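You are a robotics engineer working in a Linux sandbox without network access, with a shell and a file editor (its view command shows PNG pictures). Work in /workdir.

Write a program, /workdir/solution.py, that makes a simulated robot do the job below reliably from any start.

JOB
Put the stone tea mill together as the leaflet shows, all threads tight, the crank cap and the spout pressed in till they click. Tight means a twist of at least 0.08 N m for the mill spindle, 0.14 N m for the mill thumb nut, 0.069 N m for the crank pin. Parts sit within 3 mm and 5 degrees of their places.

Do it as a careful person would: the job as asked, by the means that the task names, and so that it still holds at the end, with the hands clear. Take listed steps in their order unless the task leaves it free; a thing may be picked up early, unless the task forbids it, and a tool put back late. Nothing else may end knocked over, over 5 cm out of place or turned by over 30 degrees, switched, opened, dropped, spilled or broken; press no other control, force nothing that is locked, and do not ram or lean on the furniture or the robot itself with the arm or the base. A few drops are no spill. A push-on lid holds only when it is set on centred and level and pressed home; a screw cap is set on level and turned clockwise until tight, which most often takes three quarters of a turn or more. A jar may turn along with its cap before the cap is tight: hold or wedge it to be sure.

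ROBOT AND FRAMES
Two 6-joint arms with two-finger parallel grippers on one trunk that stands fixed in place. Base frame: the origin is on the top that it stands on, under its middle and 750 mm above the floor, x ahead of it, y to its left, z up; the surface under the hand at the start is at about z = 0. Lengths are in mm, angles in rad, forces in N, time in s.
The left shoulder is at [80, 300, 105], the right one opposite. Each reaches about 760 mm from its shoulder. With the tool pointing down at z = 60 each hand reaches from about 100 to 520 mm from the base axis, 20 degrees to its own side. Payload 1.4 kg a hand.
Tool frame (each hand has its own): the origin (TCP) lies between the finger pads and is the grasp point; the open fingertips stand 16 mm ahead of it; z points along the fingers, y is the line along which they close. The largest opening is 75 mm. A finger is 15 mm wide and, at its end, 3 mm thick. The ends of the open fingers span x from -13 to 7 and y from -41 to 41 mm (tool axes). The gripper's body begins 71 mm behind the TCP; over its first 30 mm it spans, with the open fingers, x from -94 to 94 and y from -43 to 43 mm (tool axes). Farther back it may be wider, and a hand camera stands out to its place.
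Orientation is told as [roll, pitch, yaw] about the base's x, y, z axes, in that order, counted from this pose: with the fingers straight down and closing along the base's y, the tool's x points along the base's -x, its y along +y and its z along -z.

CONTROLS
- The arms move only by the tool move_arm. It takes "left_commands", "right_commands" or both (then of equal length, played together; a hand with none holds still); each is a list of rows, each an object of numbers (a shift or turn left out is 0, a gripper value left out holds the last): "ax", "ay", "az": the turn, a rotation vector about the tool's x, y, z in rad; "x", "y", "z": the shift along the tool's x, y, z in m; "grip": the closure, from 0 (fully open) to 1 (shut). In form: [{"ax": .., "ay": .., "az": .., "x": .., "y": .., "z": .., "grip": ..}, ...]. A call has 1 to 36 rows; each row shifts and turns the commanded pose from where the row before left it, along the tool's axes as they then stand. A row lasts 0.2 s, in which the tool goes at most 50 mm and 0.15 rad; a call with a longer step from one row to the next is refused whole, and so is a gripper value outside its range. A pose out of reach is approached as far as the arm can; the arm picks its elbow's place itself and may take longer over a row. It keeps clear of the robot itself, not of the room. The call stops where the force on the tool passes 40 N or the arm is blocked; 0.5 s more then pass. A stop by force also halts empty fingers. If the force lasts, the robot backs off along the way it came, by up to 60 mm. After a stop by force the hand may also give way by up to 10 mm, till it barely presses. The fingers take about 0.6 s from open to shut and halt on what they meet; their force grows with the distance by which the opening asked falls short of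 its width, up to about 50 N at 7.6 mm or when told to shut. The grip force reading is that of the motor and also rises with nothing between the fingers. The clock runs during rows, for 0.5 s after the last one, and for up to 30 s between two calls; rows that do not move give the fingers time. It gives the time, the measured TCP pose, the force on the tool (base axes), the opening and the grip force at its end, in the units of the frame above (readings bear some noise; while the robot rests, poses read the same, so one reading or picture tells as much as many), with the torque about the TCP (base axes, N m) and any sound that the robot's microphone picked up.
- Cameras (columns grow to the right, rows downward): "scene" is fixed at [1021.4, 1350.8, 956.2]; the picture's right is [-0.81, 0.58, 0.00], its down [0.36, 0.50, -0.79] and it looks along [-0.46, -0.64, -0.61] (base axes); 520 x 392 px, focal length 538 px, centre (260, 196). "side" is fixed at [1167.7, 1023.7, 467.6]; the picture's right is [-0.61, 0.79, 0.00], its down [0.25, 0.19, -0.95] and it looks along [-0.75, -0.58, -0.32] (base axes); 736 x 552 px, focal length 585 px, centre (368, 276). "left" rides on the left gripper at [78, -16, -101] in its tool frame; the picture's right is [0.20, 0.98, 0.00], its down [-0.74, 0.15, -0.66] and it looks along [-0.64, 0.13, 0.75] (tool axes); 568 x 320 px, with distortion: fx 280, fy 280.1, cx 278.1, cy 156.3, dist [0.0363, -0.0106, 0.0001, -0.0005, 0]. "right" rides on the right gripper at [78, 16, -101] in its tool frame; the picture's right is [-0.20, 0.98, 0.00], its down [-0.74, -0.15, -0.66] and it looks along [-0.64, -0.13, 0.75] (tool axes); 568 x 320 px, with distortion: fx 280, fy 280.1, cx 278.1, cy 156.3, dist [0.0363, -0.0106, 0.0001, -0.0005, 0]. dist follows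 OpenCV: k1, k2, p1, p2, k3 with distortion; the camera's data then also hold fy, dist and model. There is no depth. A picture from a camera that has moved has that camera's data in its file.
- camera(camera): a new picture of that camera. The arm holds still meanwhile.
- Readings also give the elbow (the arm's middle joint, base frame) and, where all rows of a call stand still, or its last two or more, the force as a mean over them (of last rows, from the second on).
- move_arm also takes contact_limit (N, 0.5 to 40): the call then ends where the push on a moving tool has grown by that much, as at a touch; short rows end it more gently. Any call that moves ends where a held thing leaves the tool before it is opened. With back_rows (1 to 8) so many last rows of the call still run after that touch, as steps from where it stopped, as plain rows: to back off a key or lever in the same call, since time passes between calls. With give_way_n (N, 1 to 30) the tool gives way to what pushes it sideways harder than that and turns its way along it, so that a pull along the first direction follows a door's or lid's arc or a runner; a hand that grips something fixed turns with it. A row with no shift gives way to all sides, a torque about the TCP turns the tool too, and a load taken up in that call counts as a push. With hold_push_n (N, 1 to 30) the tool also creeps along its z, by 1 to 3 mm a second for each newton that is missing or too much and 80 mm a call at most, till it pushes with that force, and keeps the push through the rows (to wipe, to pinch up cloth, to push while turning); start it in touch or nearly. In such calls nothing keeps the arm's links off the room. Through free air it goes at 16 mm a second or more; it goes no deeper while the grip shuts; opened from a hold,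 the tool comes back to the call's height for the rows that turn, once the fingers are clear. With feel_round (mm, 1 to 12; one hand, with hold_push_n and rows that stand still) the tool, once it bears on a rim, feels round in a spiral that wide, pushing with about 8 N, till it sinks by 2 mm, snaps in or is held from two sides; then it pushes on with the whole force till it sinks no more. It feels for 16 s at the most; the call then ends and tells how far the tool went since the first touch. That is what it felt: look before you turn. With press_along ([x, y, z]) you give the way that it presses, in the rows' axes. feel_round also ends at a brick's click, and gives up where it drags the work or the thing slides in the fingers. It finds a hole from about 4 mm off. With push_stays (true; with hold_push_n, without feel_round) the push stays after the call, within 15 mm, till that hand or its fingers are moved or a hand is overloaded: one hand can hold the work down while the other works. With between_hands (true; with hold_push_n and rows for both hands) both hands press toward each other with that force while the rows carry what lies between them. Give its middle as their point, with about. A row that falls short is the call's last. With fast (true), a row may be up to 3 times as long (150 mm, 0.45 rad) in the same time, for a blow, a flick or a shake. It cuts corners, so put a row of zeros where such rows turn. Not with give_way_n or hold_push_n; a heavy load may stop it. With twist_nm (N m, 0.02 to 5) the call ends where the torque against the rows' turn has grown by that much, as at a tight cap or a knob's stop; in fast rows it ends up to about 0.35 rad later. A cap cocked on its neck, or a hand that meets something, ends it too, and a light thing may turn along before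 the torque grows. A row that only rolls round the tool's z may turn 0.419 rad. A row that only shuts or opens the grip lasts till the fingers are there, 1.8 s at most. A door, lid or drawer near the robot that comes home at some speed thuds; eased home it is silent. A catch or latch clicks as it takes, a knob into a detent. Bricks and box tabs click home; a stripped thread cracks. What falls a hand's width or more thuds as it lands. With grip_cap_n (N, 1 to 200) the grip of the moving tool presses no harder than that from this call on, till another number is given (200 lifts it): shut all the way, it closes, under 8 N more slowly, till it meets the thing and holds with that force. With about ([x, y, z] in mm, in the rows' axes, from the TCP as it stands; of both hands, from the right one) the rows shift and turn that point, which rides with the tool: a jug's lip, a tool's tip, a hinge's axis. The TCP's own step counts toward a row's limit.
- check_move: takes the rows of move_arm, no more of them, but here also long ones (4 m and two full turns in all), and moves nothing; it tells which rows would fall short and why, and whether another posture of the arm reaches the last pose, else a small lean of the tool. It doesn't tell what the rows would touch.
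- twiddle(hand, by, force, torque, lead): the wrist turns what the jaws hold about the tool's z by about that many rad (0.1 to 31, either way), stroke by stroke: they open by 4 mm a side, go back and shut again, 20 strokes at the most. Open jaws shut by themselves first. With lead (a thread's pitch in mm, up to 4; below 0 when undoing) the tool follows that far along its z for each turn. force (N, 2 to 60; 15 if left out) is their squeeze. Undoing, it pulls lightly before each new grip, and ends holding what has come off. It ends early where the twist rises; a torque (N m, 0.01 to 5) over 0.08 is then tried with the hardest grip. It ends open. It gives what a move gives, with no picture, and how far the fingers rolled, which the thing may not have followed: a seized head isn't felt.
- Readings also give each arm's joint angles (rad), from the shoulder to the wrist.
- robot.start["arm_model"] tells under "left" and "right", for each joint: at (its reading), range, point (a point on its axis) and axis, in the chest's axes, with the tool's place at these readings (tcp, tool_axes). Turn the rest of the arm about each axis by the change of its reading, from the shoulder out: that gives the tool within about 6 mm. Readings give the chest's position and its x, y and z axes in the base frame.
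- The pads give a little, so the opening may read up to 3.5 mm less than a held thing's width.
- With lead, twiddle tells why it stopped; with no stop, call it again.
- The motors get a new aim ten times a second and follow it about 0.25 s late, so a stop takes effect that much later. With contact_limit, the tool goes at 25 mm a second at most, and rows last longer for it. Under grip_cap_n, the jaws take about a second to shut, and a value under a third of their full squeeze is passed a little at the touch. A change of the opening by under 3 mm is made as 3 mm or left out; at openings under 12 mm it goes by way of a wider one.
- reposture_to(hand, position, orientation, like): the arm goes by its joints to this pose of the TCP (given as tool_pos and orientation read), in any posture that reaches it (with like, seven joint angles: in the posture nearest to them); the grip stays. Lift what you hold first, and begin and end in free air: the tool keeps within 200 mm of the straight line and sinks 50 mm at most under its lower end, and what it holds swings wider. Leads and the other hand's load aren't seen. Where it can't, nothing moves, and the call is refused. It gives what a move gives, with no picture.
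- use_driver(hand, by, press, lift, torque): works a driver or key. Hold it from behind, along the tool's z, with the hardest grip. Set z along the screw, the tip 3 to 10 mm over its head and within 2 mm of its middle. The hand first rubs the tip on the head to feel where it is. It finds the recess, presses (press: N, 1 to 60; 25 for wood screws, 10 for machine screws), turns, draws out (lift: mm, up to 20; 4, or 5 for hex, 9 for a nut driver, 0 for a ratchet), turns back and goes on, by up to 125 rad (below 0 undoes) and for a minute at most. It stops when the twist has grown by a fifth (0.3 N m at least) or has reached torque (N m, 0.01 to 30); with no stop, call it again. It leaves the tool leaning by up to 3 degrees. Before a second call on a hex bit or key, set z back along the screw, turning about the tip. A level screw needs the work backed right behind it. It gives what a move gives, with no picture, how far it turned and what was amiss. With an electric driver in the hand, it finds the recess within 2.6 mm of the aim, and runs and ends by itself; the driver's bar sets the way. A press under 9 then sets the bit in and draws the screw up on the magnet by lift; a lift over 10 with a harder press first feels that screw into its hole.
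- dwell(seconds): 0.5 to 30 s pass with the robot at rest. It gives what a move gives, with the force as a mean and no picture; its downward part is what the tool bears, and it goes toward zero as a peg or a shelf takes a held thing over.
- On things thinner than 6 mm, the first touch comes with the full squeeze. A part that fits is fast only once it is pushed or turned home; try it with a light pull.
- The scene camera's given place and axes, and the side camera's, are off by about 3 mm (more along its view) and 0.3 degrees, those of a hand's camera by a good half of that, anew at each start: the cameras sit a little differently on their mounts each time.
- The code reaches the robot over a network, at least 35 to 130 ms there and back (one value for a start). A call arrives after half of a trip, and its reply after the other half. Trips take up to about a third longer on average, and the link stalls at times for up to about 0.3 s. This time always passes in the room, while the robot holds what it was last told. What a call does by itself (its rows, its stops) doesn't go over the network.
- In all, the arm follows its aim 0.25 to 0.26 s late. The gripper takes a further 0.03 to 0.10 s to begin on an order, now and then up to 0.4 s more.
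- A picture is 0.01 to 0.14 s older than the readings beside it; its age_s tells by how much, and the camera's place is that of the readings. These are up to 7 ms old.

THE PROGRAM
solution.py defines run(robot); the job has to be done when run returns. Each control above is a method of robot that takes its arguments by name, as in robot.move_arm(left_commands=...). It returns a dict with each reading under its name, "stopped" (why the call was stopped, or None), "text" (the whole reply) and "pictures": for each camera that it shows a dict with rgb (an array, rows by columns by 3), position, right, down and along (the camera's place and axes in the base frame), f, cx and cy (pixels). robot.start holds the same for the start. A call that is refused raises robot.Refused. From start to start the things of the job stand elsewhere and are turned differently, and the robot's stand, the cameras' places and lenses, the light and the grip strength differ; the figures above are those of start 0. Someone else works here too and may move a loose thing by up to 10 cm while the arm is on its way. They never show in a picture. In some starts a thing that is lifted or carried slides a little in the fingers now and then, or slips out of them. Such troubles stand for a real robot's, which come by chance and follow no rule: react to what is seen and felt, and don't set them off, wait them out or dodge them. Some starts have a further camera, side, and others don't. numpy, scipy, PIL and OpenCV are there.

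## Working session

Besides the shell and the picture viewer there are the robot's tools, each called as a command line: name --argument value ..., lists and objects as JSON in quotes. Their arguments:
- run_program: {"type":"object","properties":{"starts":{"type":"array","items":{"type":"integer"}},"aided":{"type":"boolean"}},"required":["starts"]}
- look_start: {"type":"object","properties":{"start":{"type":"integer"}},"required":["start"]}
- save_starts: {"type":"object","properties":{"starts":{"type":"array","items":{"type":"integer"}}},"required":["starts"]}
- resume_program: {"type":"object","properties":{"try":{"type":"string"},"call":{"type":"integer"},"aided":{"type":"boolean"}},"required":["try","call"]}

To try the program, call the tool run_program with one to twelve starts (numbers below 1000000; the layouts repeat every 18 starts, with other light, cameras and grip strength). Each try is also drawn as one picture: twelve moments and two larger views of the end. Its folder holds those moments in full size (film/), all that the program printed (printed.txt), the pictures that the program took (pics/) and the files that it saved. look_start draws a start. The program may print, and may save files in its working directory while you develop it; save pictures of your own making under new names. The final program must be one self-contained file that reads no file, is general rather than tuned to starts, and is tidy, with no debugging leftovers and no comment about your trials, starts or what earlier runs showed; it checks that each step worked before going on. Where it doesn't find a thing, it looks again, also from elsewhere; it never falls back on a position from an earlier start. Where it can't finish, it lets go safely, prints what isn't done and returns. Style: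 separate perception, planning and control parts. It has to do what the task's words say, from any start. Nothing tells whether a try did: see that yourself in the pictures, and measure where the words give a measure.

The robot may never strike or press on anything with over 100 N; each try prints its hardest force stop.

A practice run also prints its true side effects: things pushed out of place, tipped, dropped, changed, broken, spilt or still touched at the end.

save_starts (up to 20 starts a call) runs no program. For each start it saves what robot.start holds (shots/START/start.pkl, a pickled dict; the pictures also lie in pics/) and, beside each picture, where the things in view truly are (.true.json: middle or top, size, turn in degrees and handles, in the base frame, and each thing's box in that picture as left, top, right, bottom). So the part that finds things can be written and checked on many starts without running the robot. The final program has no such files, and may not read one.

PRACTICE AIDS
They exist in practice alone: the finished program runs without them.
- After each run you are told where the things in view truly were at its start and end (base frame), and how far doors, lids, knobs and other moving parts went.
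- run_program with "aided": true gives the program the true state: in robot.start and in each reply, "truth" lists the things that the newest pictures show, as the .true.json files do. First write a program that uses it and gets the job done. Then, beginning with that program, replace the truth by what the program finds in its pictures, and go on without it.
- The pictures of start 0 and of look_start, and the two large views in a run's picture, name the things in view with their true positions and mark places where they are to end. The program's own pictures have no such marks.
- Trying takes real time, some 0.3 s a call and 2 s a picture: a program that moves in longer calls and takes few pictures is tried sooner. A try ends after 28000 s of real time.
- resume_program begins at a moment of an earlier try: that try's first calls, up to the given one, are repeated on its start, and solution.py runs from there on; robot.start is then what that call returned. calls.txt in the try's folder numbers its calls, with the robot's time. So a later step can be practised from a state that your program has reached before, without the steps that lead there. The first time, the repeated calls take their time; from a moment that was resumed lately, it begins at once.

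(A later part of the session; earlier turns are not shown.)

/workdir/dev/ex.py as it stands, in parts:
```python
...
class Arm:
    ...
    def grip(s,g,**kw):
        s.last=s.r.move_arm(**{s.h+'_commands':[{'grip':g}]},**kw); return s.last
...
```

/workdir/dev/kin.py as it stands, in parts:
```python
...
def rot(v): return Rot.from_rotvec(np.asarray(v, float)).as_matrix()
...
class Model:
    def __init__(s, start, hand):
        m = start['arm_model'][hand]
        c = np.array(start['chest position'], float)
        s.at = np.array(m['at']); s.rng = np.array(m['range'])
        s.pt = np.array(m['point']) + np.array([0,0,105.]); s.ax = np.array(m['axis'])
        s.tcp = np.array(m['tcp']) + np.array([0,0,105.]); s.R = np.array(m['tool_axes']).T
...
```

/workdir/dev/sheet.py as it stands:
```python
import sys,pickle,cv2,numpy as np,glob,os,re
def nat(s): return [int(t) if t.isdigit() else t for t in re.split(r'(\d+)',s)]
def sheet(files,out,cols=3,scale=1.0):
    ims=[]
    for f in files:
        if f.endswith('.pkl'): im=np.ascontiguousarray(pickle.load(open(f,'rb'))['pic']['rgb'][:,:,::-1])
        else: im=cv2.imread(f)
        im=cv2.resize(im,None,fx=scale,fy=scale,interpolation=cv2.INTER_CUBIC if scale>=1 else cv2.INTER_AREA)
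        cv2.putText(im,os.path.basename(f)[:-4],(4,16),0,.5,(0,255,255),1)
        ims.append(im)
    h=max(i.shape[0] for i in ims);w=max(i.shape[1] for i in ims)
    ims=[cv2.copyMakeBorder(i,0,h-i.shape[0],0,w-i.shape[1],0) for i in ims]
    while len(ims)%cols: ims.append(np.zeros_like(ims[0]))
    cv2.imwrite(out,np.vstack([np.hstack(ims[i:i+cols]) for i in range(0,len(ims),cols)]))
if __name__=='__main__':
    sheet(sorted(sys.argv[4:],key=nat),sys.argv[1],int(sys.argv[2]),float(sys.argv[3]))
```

View /workdir/tmp/a.png

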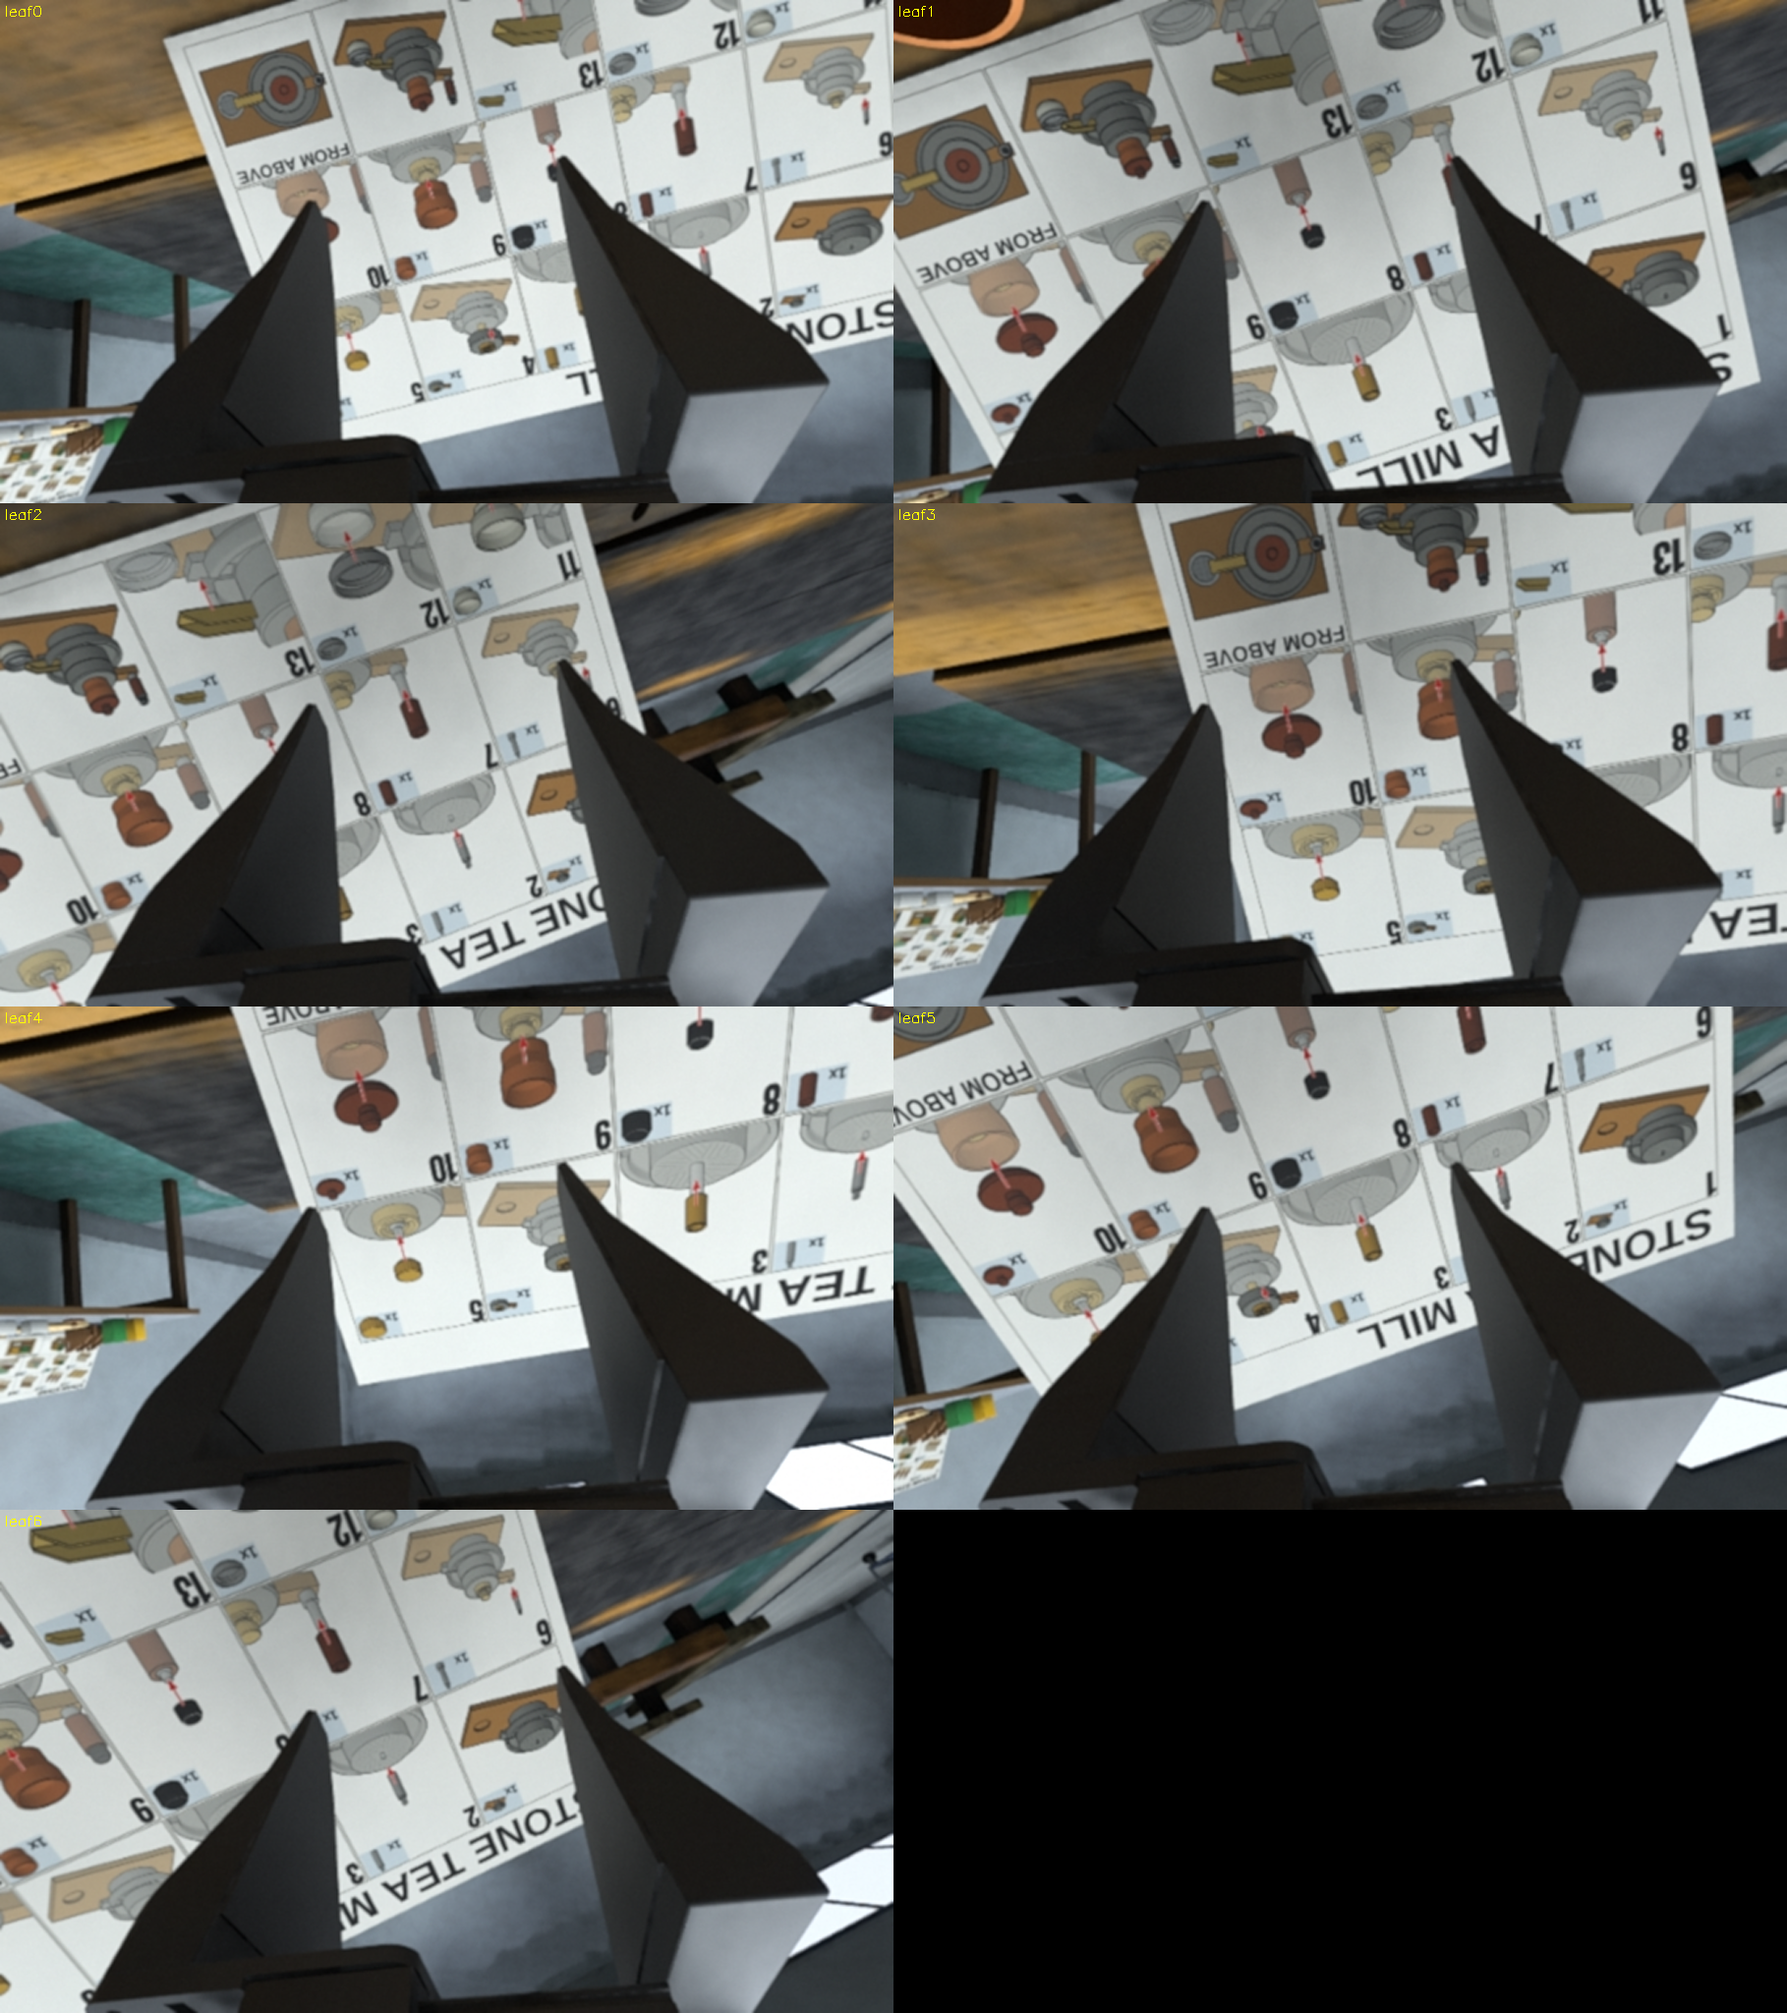

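View /workdir/tmp/b.png

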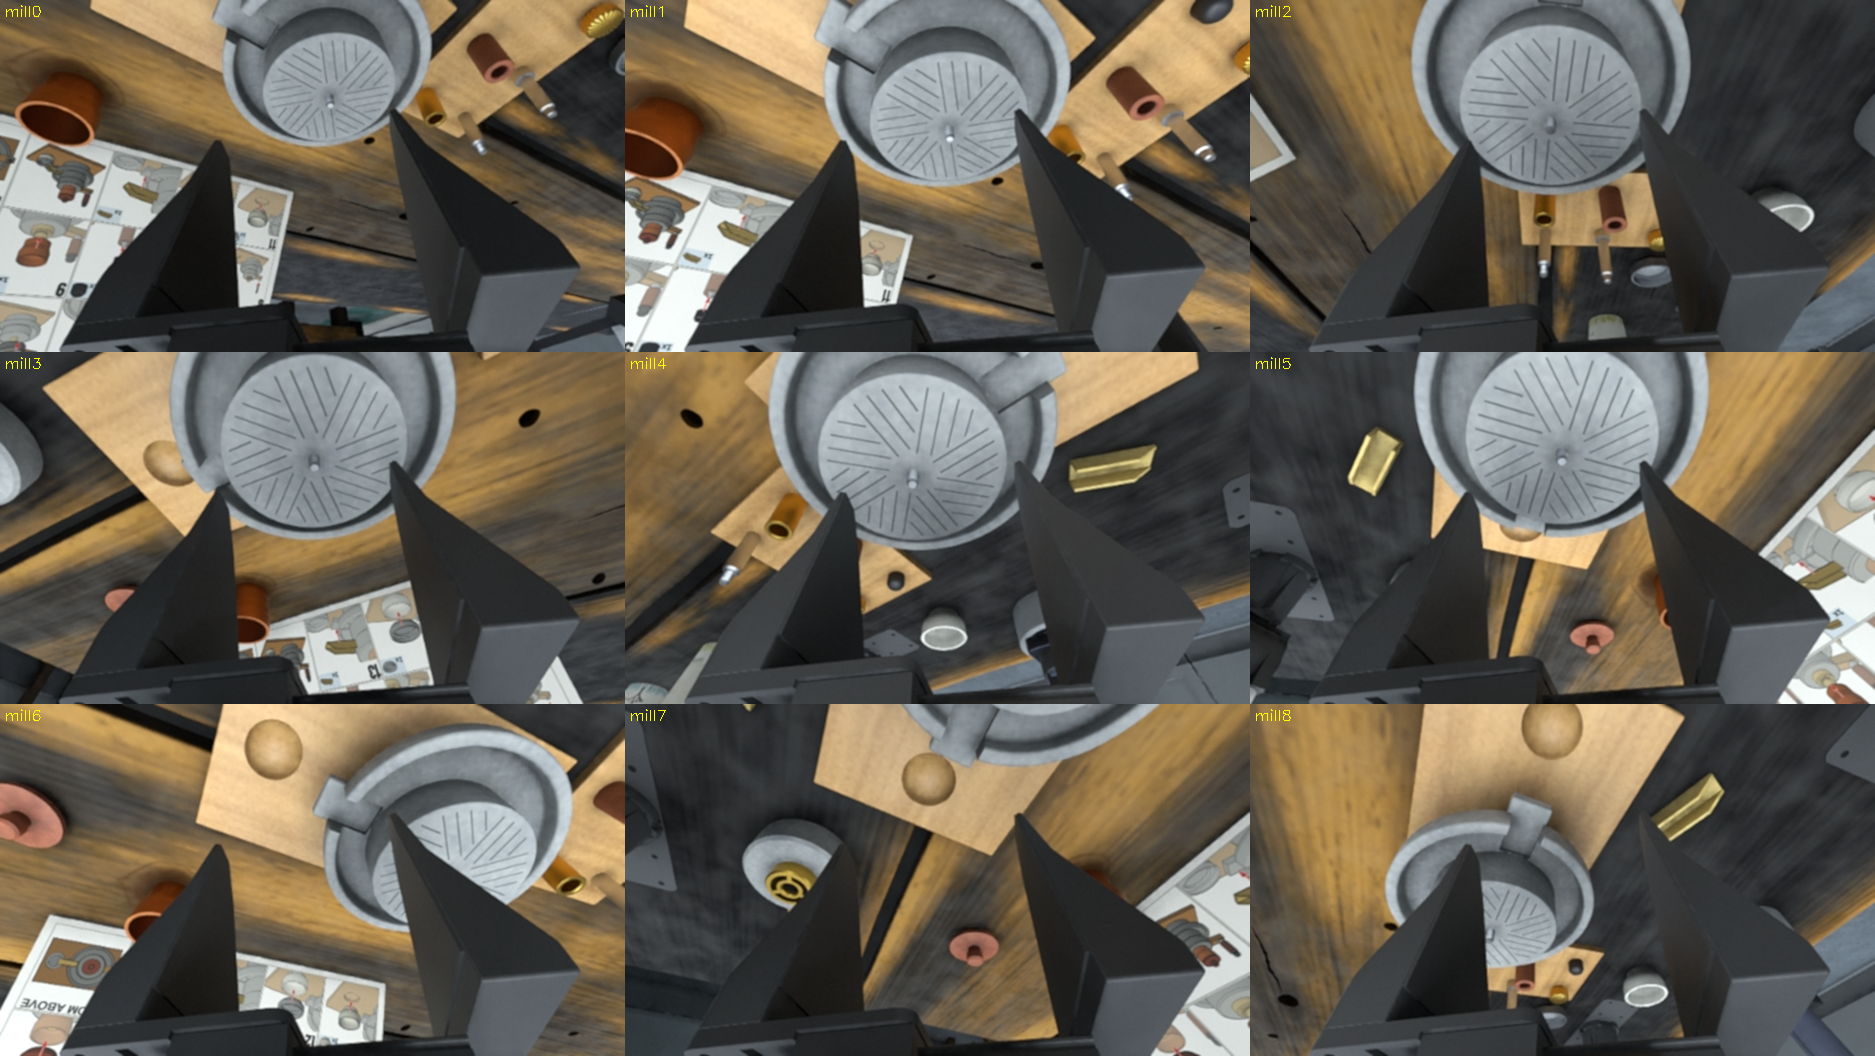

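```bash
cd /workdir; python3 dev/sheet.py tmp/a.png 3 1.1 runs/004_start1/{run,lid,hop,spout}*.pkl; python3 dev/sheet.py tmp/b.png 3 1.1 runs/004_start1/{peg,bowl,sieve}*.pkl; python3 -c "
import pickle
for n in ('run3','bowl2'):
    print([l for l in pickle.load(open(f'runs/004_start1/{n}.pkl','rb'))['last']['text'].split('\n') if not l.startswith(('left_','right_','chest'))])"
```

```text
['t: 59.5', "right hand out of reach, approached as far as the arm can: row 12 (row 12: the arm would meet the robot's body; short by 2.0 mm and 0.122 rad)", "right joints allow a turn about the tool's z of: [2.094, -1.571]"]
['t: 120.7', "left hand out of reach, approached as far as the arm can: row 3 (row 3: the arm would meet the robot's body; short by 1.0 mm and 0.105 rad)", "left joints allow a turn about the tool's z of: [0.0, -2.094]", 'stops so far: 1, the hardest at 40 N']
```

View /workdir/tmp/a.png

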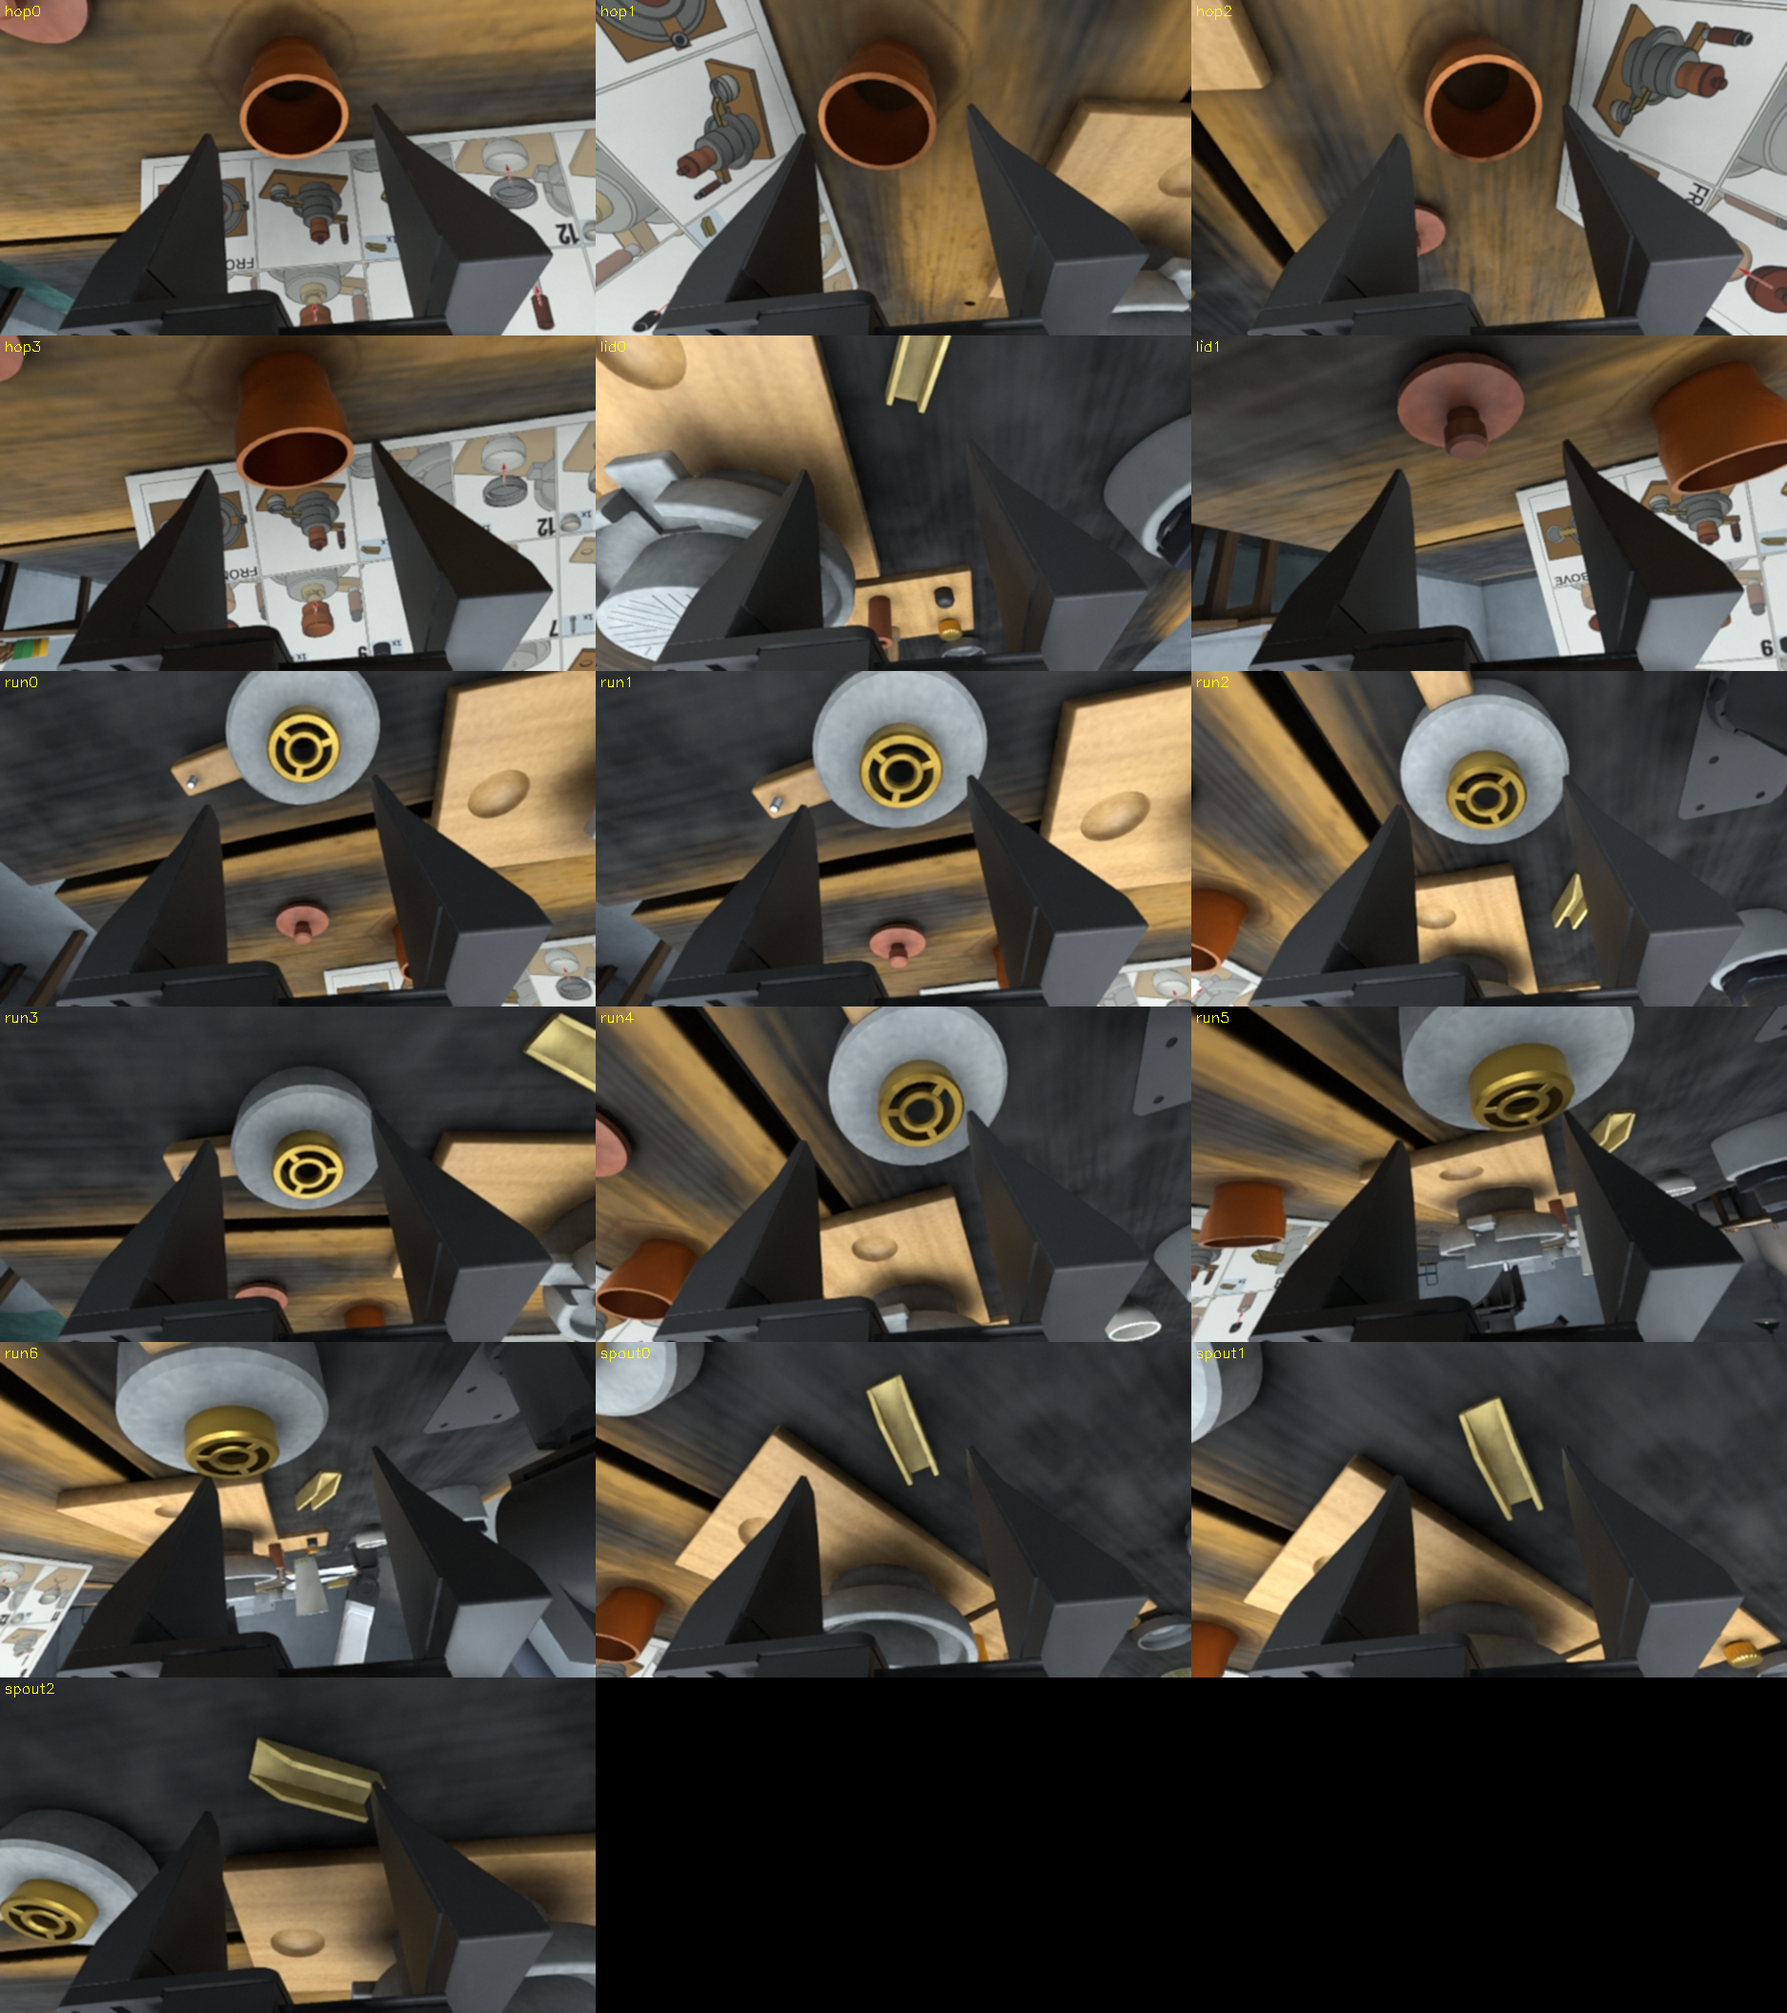

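View /workdir/tmp/b.png

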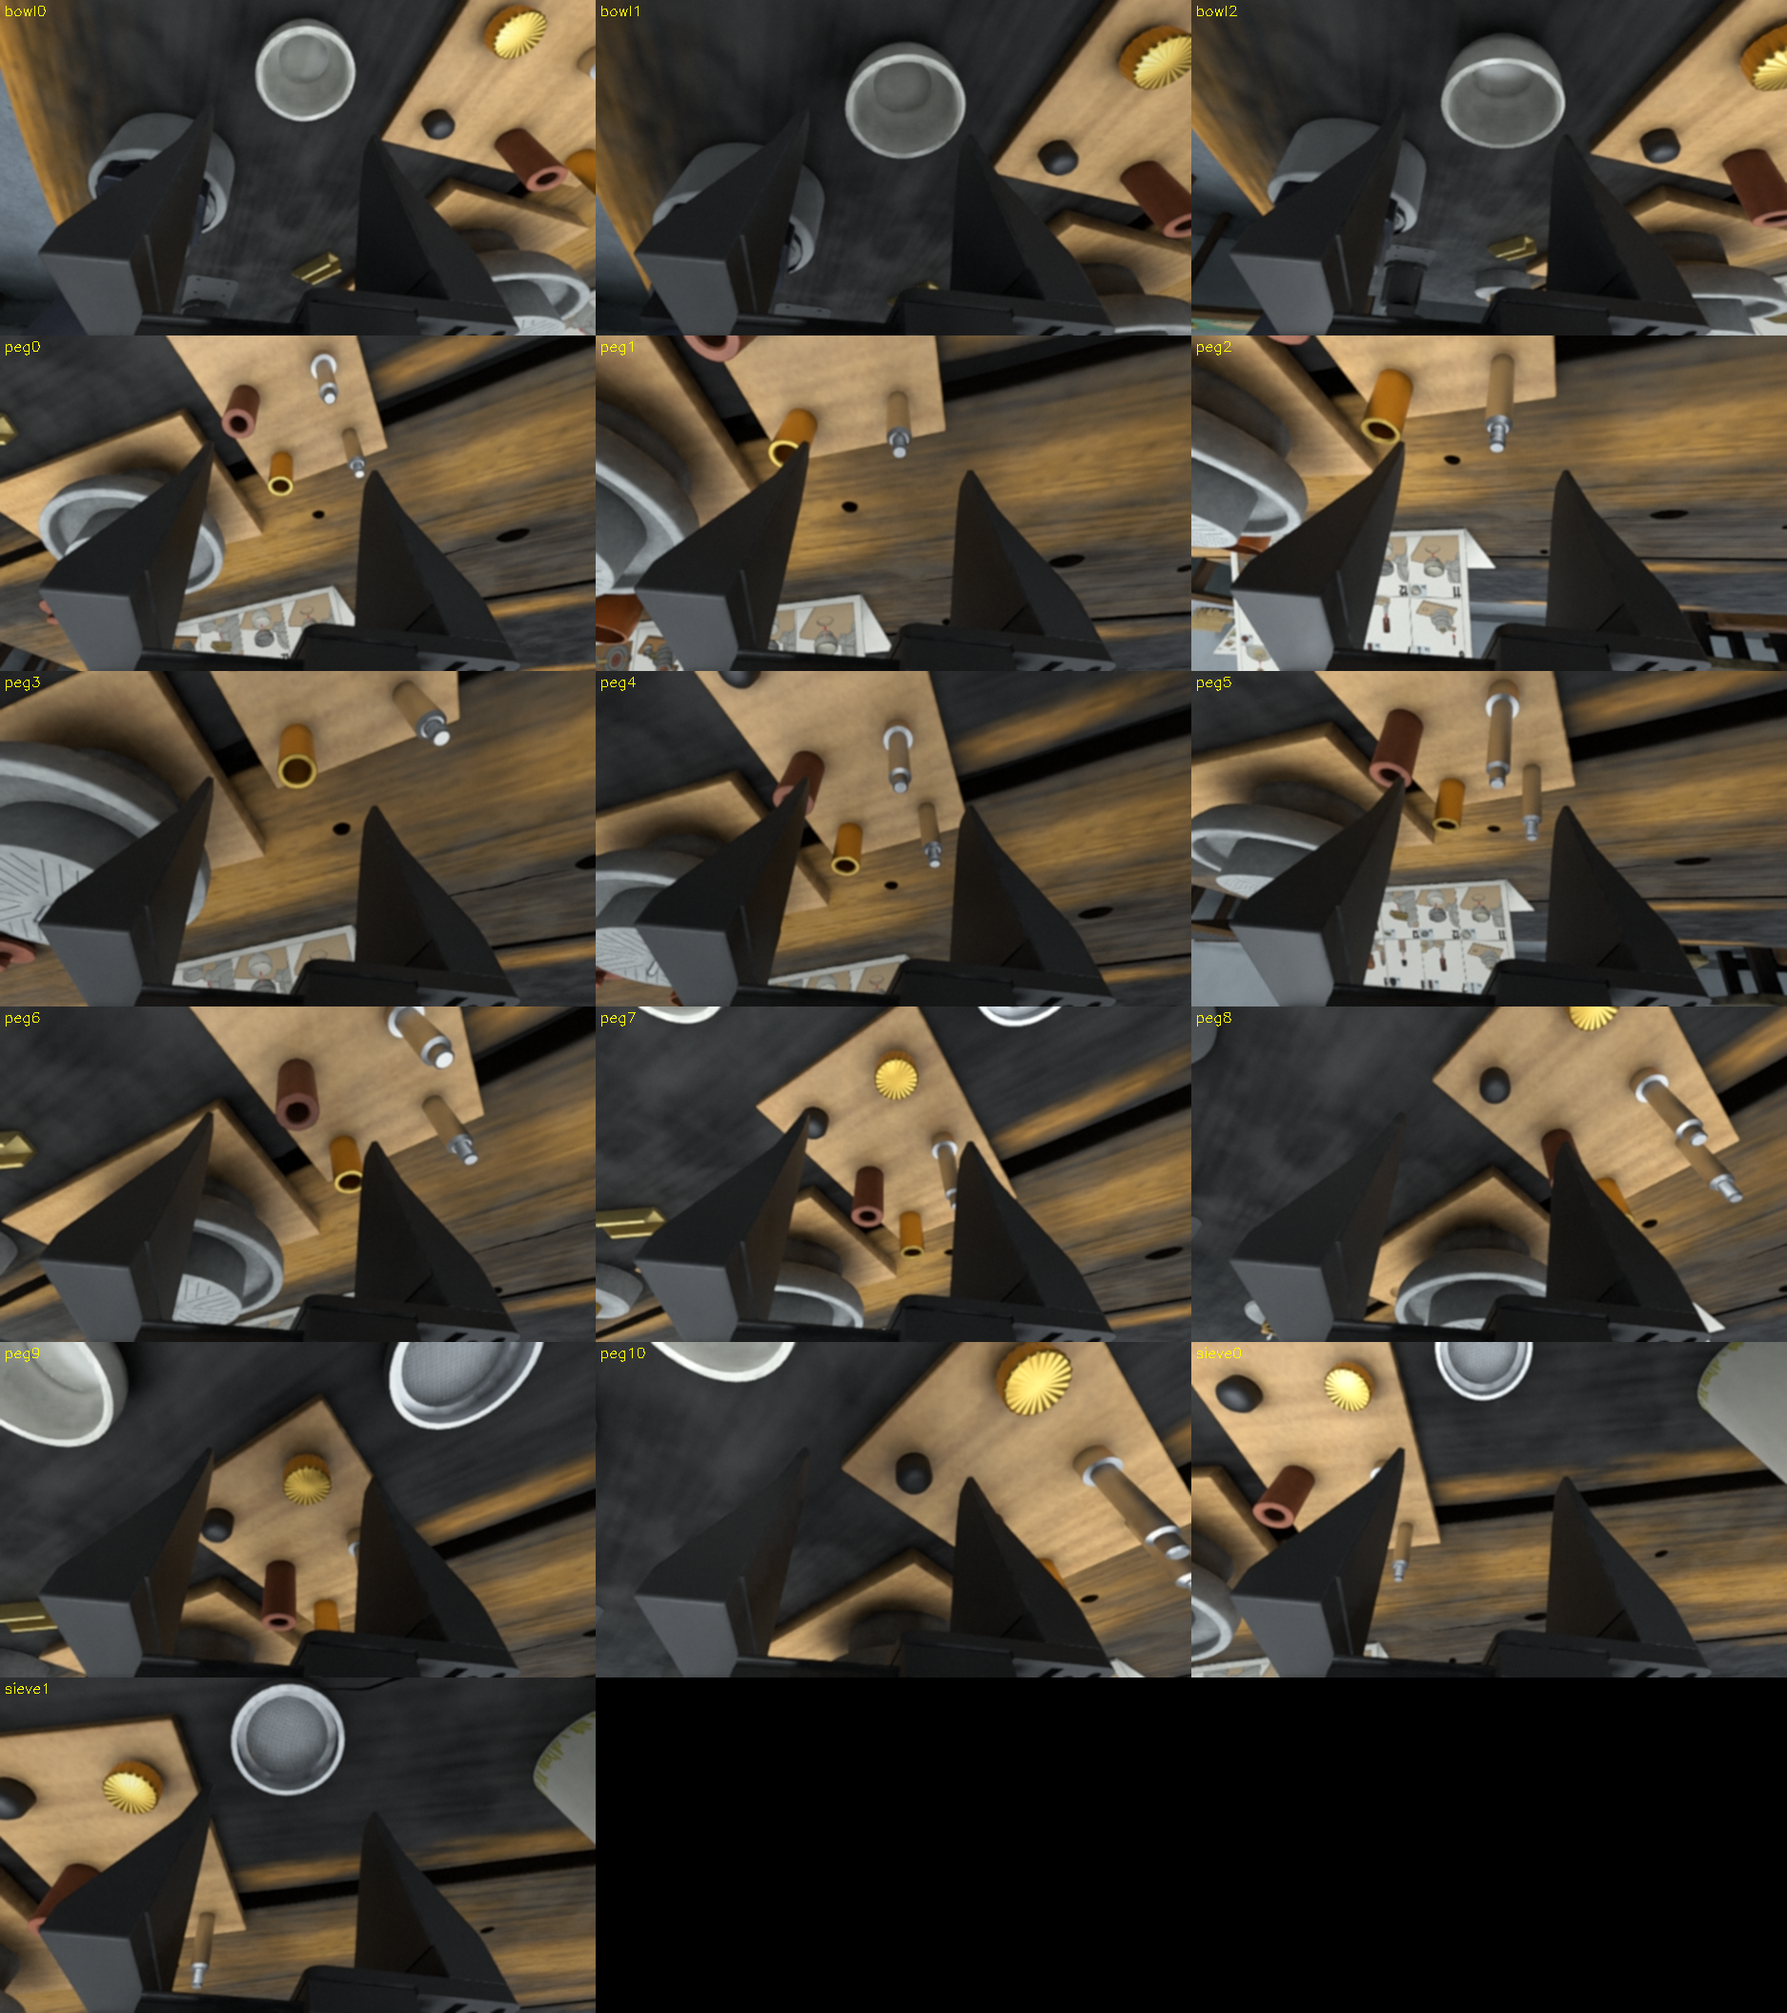

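```bash
cd /workdir
cat > dev/geo.py <<'EOF'
import numpy as np, cv2
from kin import *
def pose(R=None,t=(0,0,0)):
    T=np.eye(4); T[:3,3]=t
    if R is not None: T[:3,:3]=R
    return T
def inv(T): return pose(T[:3,:3].T,-T[:3,:3].T@T[:3,3])
def app(T,P): return np.asarray(P)@T[:3,:3].T+T[:3,3]
def flat(x,y,yaw=0,z=0): return pose(rot([0,0,yaw]),(x,y,z))
class View:
    def __init__(s,pic):
        s.rgb=pic['rgb']; s.h,s.w=s.rgb.shape[:2]
        R=np.array([pic['right'],pic['down'],pic['along']],float).T
        u,_,v=np.linalg.svd(R); s.T=pose(u@v,pic['position'])
        s.f=np.array([pic['f'],pic.get('fy',pic['f'])]); s.c=np.array([pic['cx'],pic['cy']])-0.5
        s.dist=np.array(pic.get('dist',np.zeros(5)),float)
        s.img=cv2.GaussianBlur(s.rgb.astype(np.float32),(0,0),0.7)
    def px(s,Pc):
        z=np.maximum(Pc[...,2],1.0); x=Pc[...,0]/z; y=Pc[...,1]/z
        k1,k2,p1,p2,k3=s.dist; r2=np.minimum(x*x+y*y,2.5); g=1+r2*(k1+r2*(k2+r2*k3))
        return np.stack([x*g+2*p1*x*y+p2*(r2+2*x*x),y*g+p1*(r2+2*y*y)+2*p2*x*y],-1)*s.f+s.c
    def ray(s,uv):
        uv=np.atleast_2d(np.array(uv,float))
        K=np.array([[s.f[0],0,s.c[0]],[0,s.f[1],s.c[1]],[0,0,1]])
        xy=cv2.undistortPoints(uv[:,None],K,s.dist)[:,0]
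        return np.c_[xy,np.ones(len(xy))]
    def onz(s,uv,z,T=None):
        T=s.T if T is None else T
        d=s.ray(uv)@T[:3,:3].T
        return T[:3,3]+d*((z-T[2,3])/d[:,2])[:,None]
class Lathe:
    def __init__(s,prof,rings=None,sides=None,at=(0,0),gap=None):
        s.p=np.array(prof,float); s.at=np.r_[at,0.]; s.gap=gap
        s.rings=[i for i in range(len(prof)) if prof[i][0]>0] if rings is None else rings
        s.sides=[i for i in range(len(prof)-1) if prof[i+1][1]>prof[i][1]+1e-2] if sides is None else sides
    def edges(s,eye,step):
        out=[]; e=eye-s.at
        for i in s.rings:
            r,z=s.p[i]; n=max(10,int(2*np.pi*r/step)); a=(np.arange(n)+.5)*2*np.pi/n-np.pi
            if s.gap: a=a[np.abs(a)>s.gap]
            out.append((np.c_[r*np.cos(a),r*np.sin(a),np.full(len(a),z)]+s.at,np.c_[-np.sin(a),np.cos(a),0*a]))
        rho=np.hypot(e[0],e[1]); phi=np.arctan2(e[1],e[0])
        for i in s.sides:
            (r0,z0),(r1,z1)=s.p[i],s.p[i+1]
            c=(r0-(r1-r0)/(z1-z0)*(z0-e[2]))/max(rho,1e-6)
            if abs(c)>=.98: continue
            n=max(1,int(np.hypot(z1-z0,r1-r0)/step+.37)); t=(np.arange(n)+.5)/n
            for a in (phi+np.arccos(c),phi-np.arccos(c)):
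                A=np.array([r0*np.cos(a),r0*np.sin(a),z0]);B=np.array([r1*np.cos(a),r1*np.sin(a),z1])
                out.append((A+t[:,None]*(B-A)+s.at,np.tile((B-A)/np.linalg.norm(B-A),(n,1))))
        return out
    def hit(s,eye,P):
        """least share of the way from eye to P at which the surface is met"""
        e=eye-s.at; d=P-eye; best=np.full(len(P),np.inf)
        dz=np.where(np.abs(d[:,2])<1e-9,1e-9,d[:,2])
        for (r0,z0),(r1,z1) in zip(s.p,s.p[1:]):
            if abs(z1-z0)<1e-2:
                t=(z0-e[2])/dz; r=np.hypot(e[0]+t*d[:,0],e[1]+t*d[:,1])
                best=np.where((t>0)&(r>=min(r0,r1))&(r<=max(r0,r1)),np.minimum(best,t),best); continue
            k=(r1-r0)/(z1-z0); re=r0+k*(e[2]-z0)
            a=d[:,0]**2+d[:,1]**2-(k*dz)**2; b=e[0]*d[:,0]+e[1]*d[:,1]-re*k*dz; c=e[0]**2+e[1]**2-re**2
            a=np.where(np.abs(a)<1e-9,1e-9,a); D=b*b-a*c; q=np.sqrt(np.maximum(D,0))
            for t in ((-b-q)/a,(-b+q)/a):
                z=e[2]+t*dz
                best=np.where((D>0)&(t>0)&(z>=min(z0,z1))&(z<=max(z0,z1)),np.minimum(best,t),best)
        return best
class Hull:
    def __init__(s,pts,lines=()):
        from scipy.spatial import ConvexHull
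        s.v=np.array(pts,float); s.eq=np.unique(np.round(ConvexHull(s.v).equations,6),axis=0); s.lines=lines
    def edges(s,eye,step):
        out=[]
        for i,j in s.lines:
            A,B=s.v[i],s.v[j]; L=np.linalg.norm(B-A); n=max(1,int(L/step+.37)); t=(np.arange(n)+.5)/n
            out.append((A+t[:,None]*(B-A),np.tile((B-A)/L,(n,1))))
        return out
    def hit(s,eye,P):
        den=(P-eye)@s.eq[:,:3].T; num=-(s.eq[:,:3]@eye+s.eq[:,3]); den=np.where(np.abs(den)<1e-9,1e-9,den)
        t=num/den; t0=np.where(den<0,t,-np.inf).max(1); t1=np.where(den>0,t,np.inf).min(1)
        return np.where((t0<t1)&(t1>0),t0,np.inf)
TOP=[(4,5),(5,6),(6,7),(7,4)];BOT=[(0,1),(1,2),(2,3),(3,0)];UP=[(0,4),(1,5),(2,6),(3,7)]
def box(x0,x1,y0,y1,z0,z1,lines=TOP+BOT):
    return Hull([(x,y,z) for z in (z0,z1) for x,y in ((x0,y0),(x1,y0),(x1,y1),(x0,y1))],lines)
def edges(body,eye,step):
    E=[e for part in body for e in part.edges(eye,step)]
    return np.vstack([e[0] for e in E]),np.vstack([e[1] for e in E]),np.concatenate([np.full(len(e[0]),i) for i,e in enumerate(E)])
def hidden(body,eye,P,slack=2.0):
    L=np.linalg.norm(P-eye,axis=1)
    return np.min([part.hit(eye,P) for part in body],0)<1-slack/L
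def profiles(view,uv,nrm,half,along=(-1.5,0,1.5)):
    s=np.arange(-half-1,half+1.01,.5); tan=np.c_[-nrm[:,1],nrm[:,0]]
    acc=0
    for a in along:
        m=(uv+a*tan)[:,None]+s[None,:,None]*nrm[:,None]
        acc=acc+cv2.remap(view.img,m[...,0].astype(np.float32),m[...,1].astype(np.float32),cv2.INTER_LINEAR,borderMode=cv2.BORDER_REPLICATE)
    acc=acc/len(along)
    g=np.linalg.norm(acc[:,2:]-acc[:,:-2],axis=2)
    return s[1:-1],g,acc
def peaks(view,uv,nrm,half,k=3):
    s,g,_=profiles(view,uv,nrm,half)
    m=g[:,1:-1]; ispk=(m>g[:,:-2])&(m>=g[:,2:]); val=np.where(ispk,m,0)
    den=g[:,:-2]-2*m+g[:,2:]; off=s[1:-1]+.25*(g[:,:-2]-g[:,2:])/np.where(den<-1e-6,den,-1e9)
    idx=np.argsort(-val,1)[:,:k]
    return np.take_along_axis(off,idx,1),np.take_along_axis(val,idx,1)
def draw(view,uvs,scale=2,colors=((0,255,0),(255,0,255),(0,255,255),(255,255,0),(0,0,255))):
    im=cv2.resize(np.ascontiguousarray(view.rgb[:,:,::-1]),None,fx=scale,fy=scale,interpolation=cv2.INTER_CUBIC)
    for i,uv in enumerate(uvs):
        for u in uv:
            if np.all(np.abs(u)<5000): cv2.circle(im,tuple(np.round(((u+.5)*scale-.5)*16).astype(int).tolist()),12,colors[i%len(colors)],-1,cv2.LINE_AA,4)
    return im
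def tile(ims,cols):
    h=max(i.shape[0] for i in ims);w=max(i.shape[1] for i in ims)
    ims=[cv2.copyMakeBorder(i,0,h-i.shape[0],0,w-i.shape[1],0) for i in ims]
    while len(ims)%cols: ims.append(np.zeros_like(ims[0]))
    return np.vstack([np.hstack(ims[i:i+cols]) for i in range(0,len(ims),cols)])
EOF
cat > tmp/t1.py <<'EOF'
import sys; sys.path.insert(0,'dev')
from geo import *
import pickle
ims=[]
for n,box_ in (('mill6',(150,0,568,220)),('lid0',(0,40,300,320)),('run5',(180,100,400,260)),('spout1',(190,30,420,320))):
    v=View(pickle.load(open(f'runs/004_start1/{n}.pkl','rb'))['pic'])
    im=v.rgb[box_[1]:box_[3],box_[0]:box_[2],::-1]; k=min(800/im.shape[1],520/im.shape[0])
    ims.append(cv2.resize(im,None,fx=k,fy=k,interpolation=cv2.INTER_CUBIC))
cv2.imwrite('tmp/a.png',tile(ims,2))
EOF
python3 tmp/t1.py
```

```text
(no output)
```

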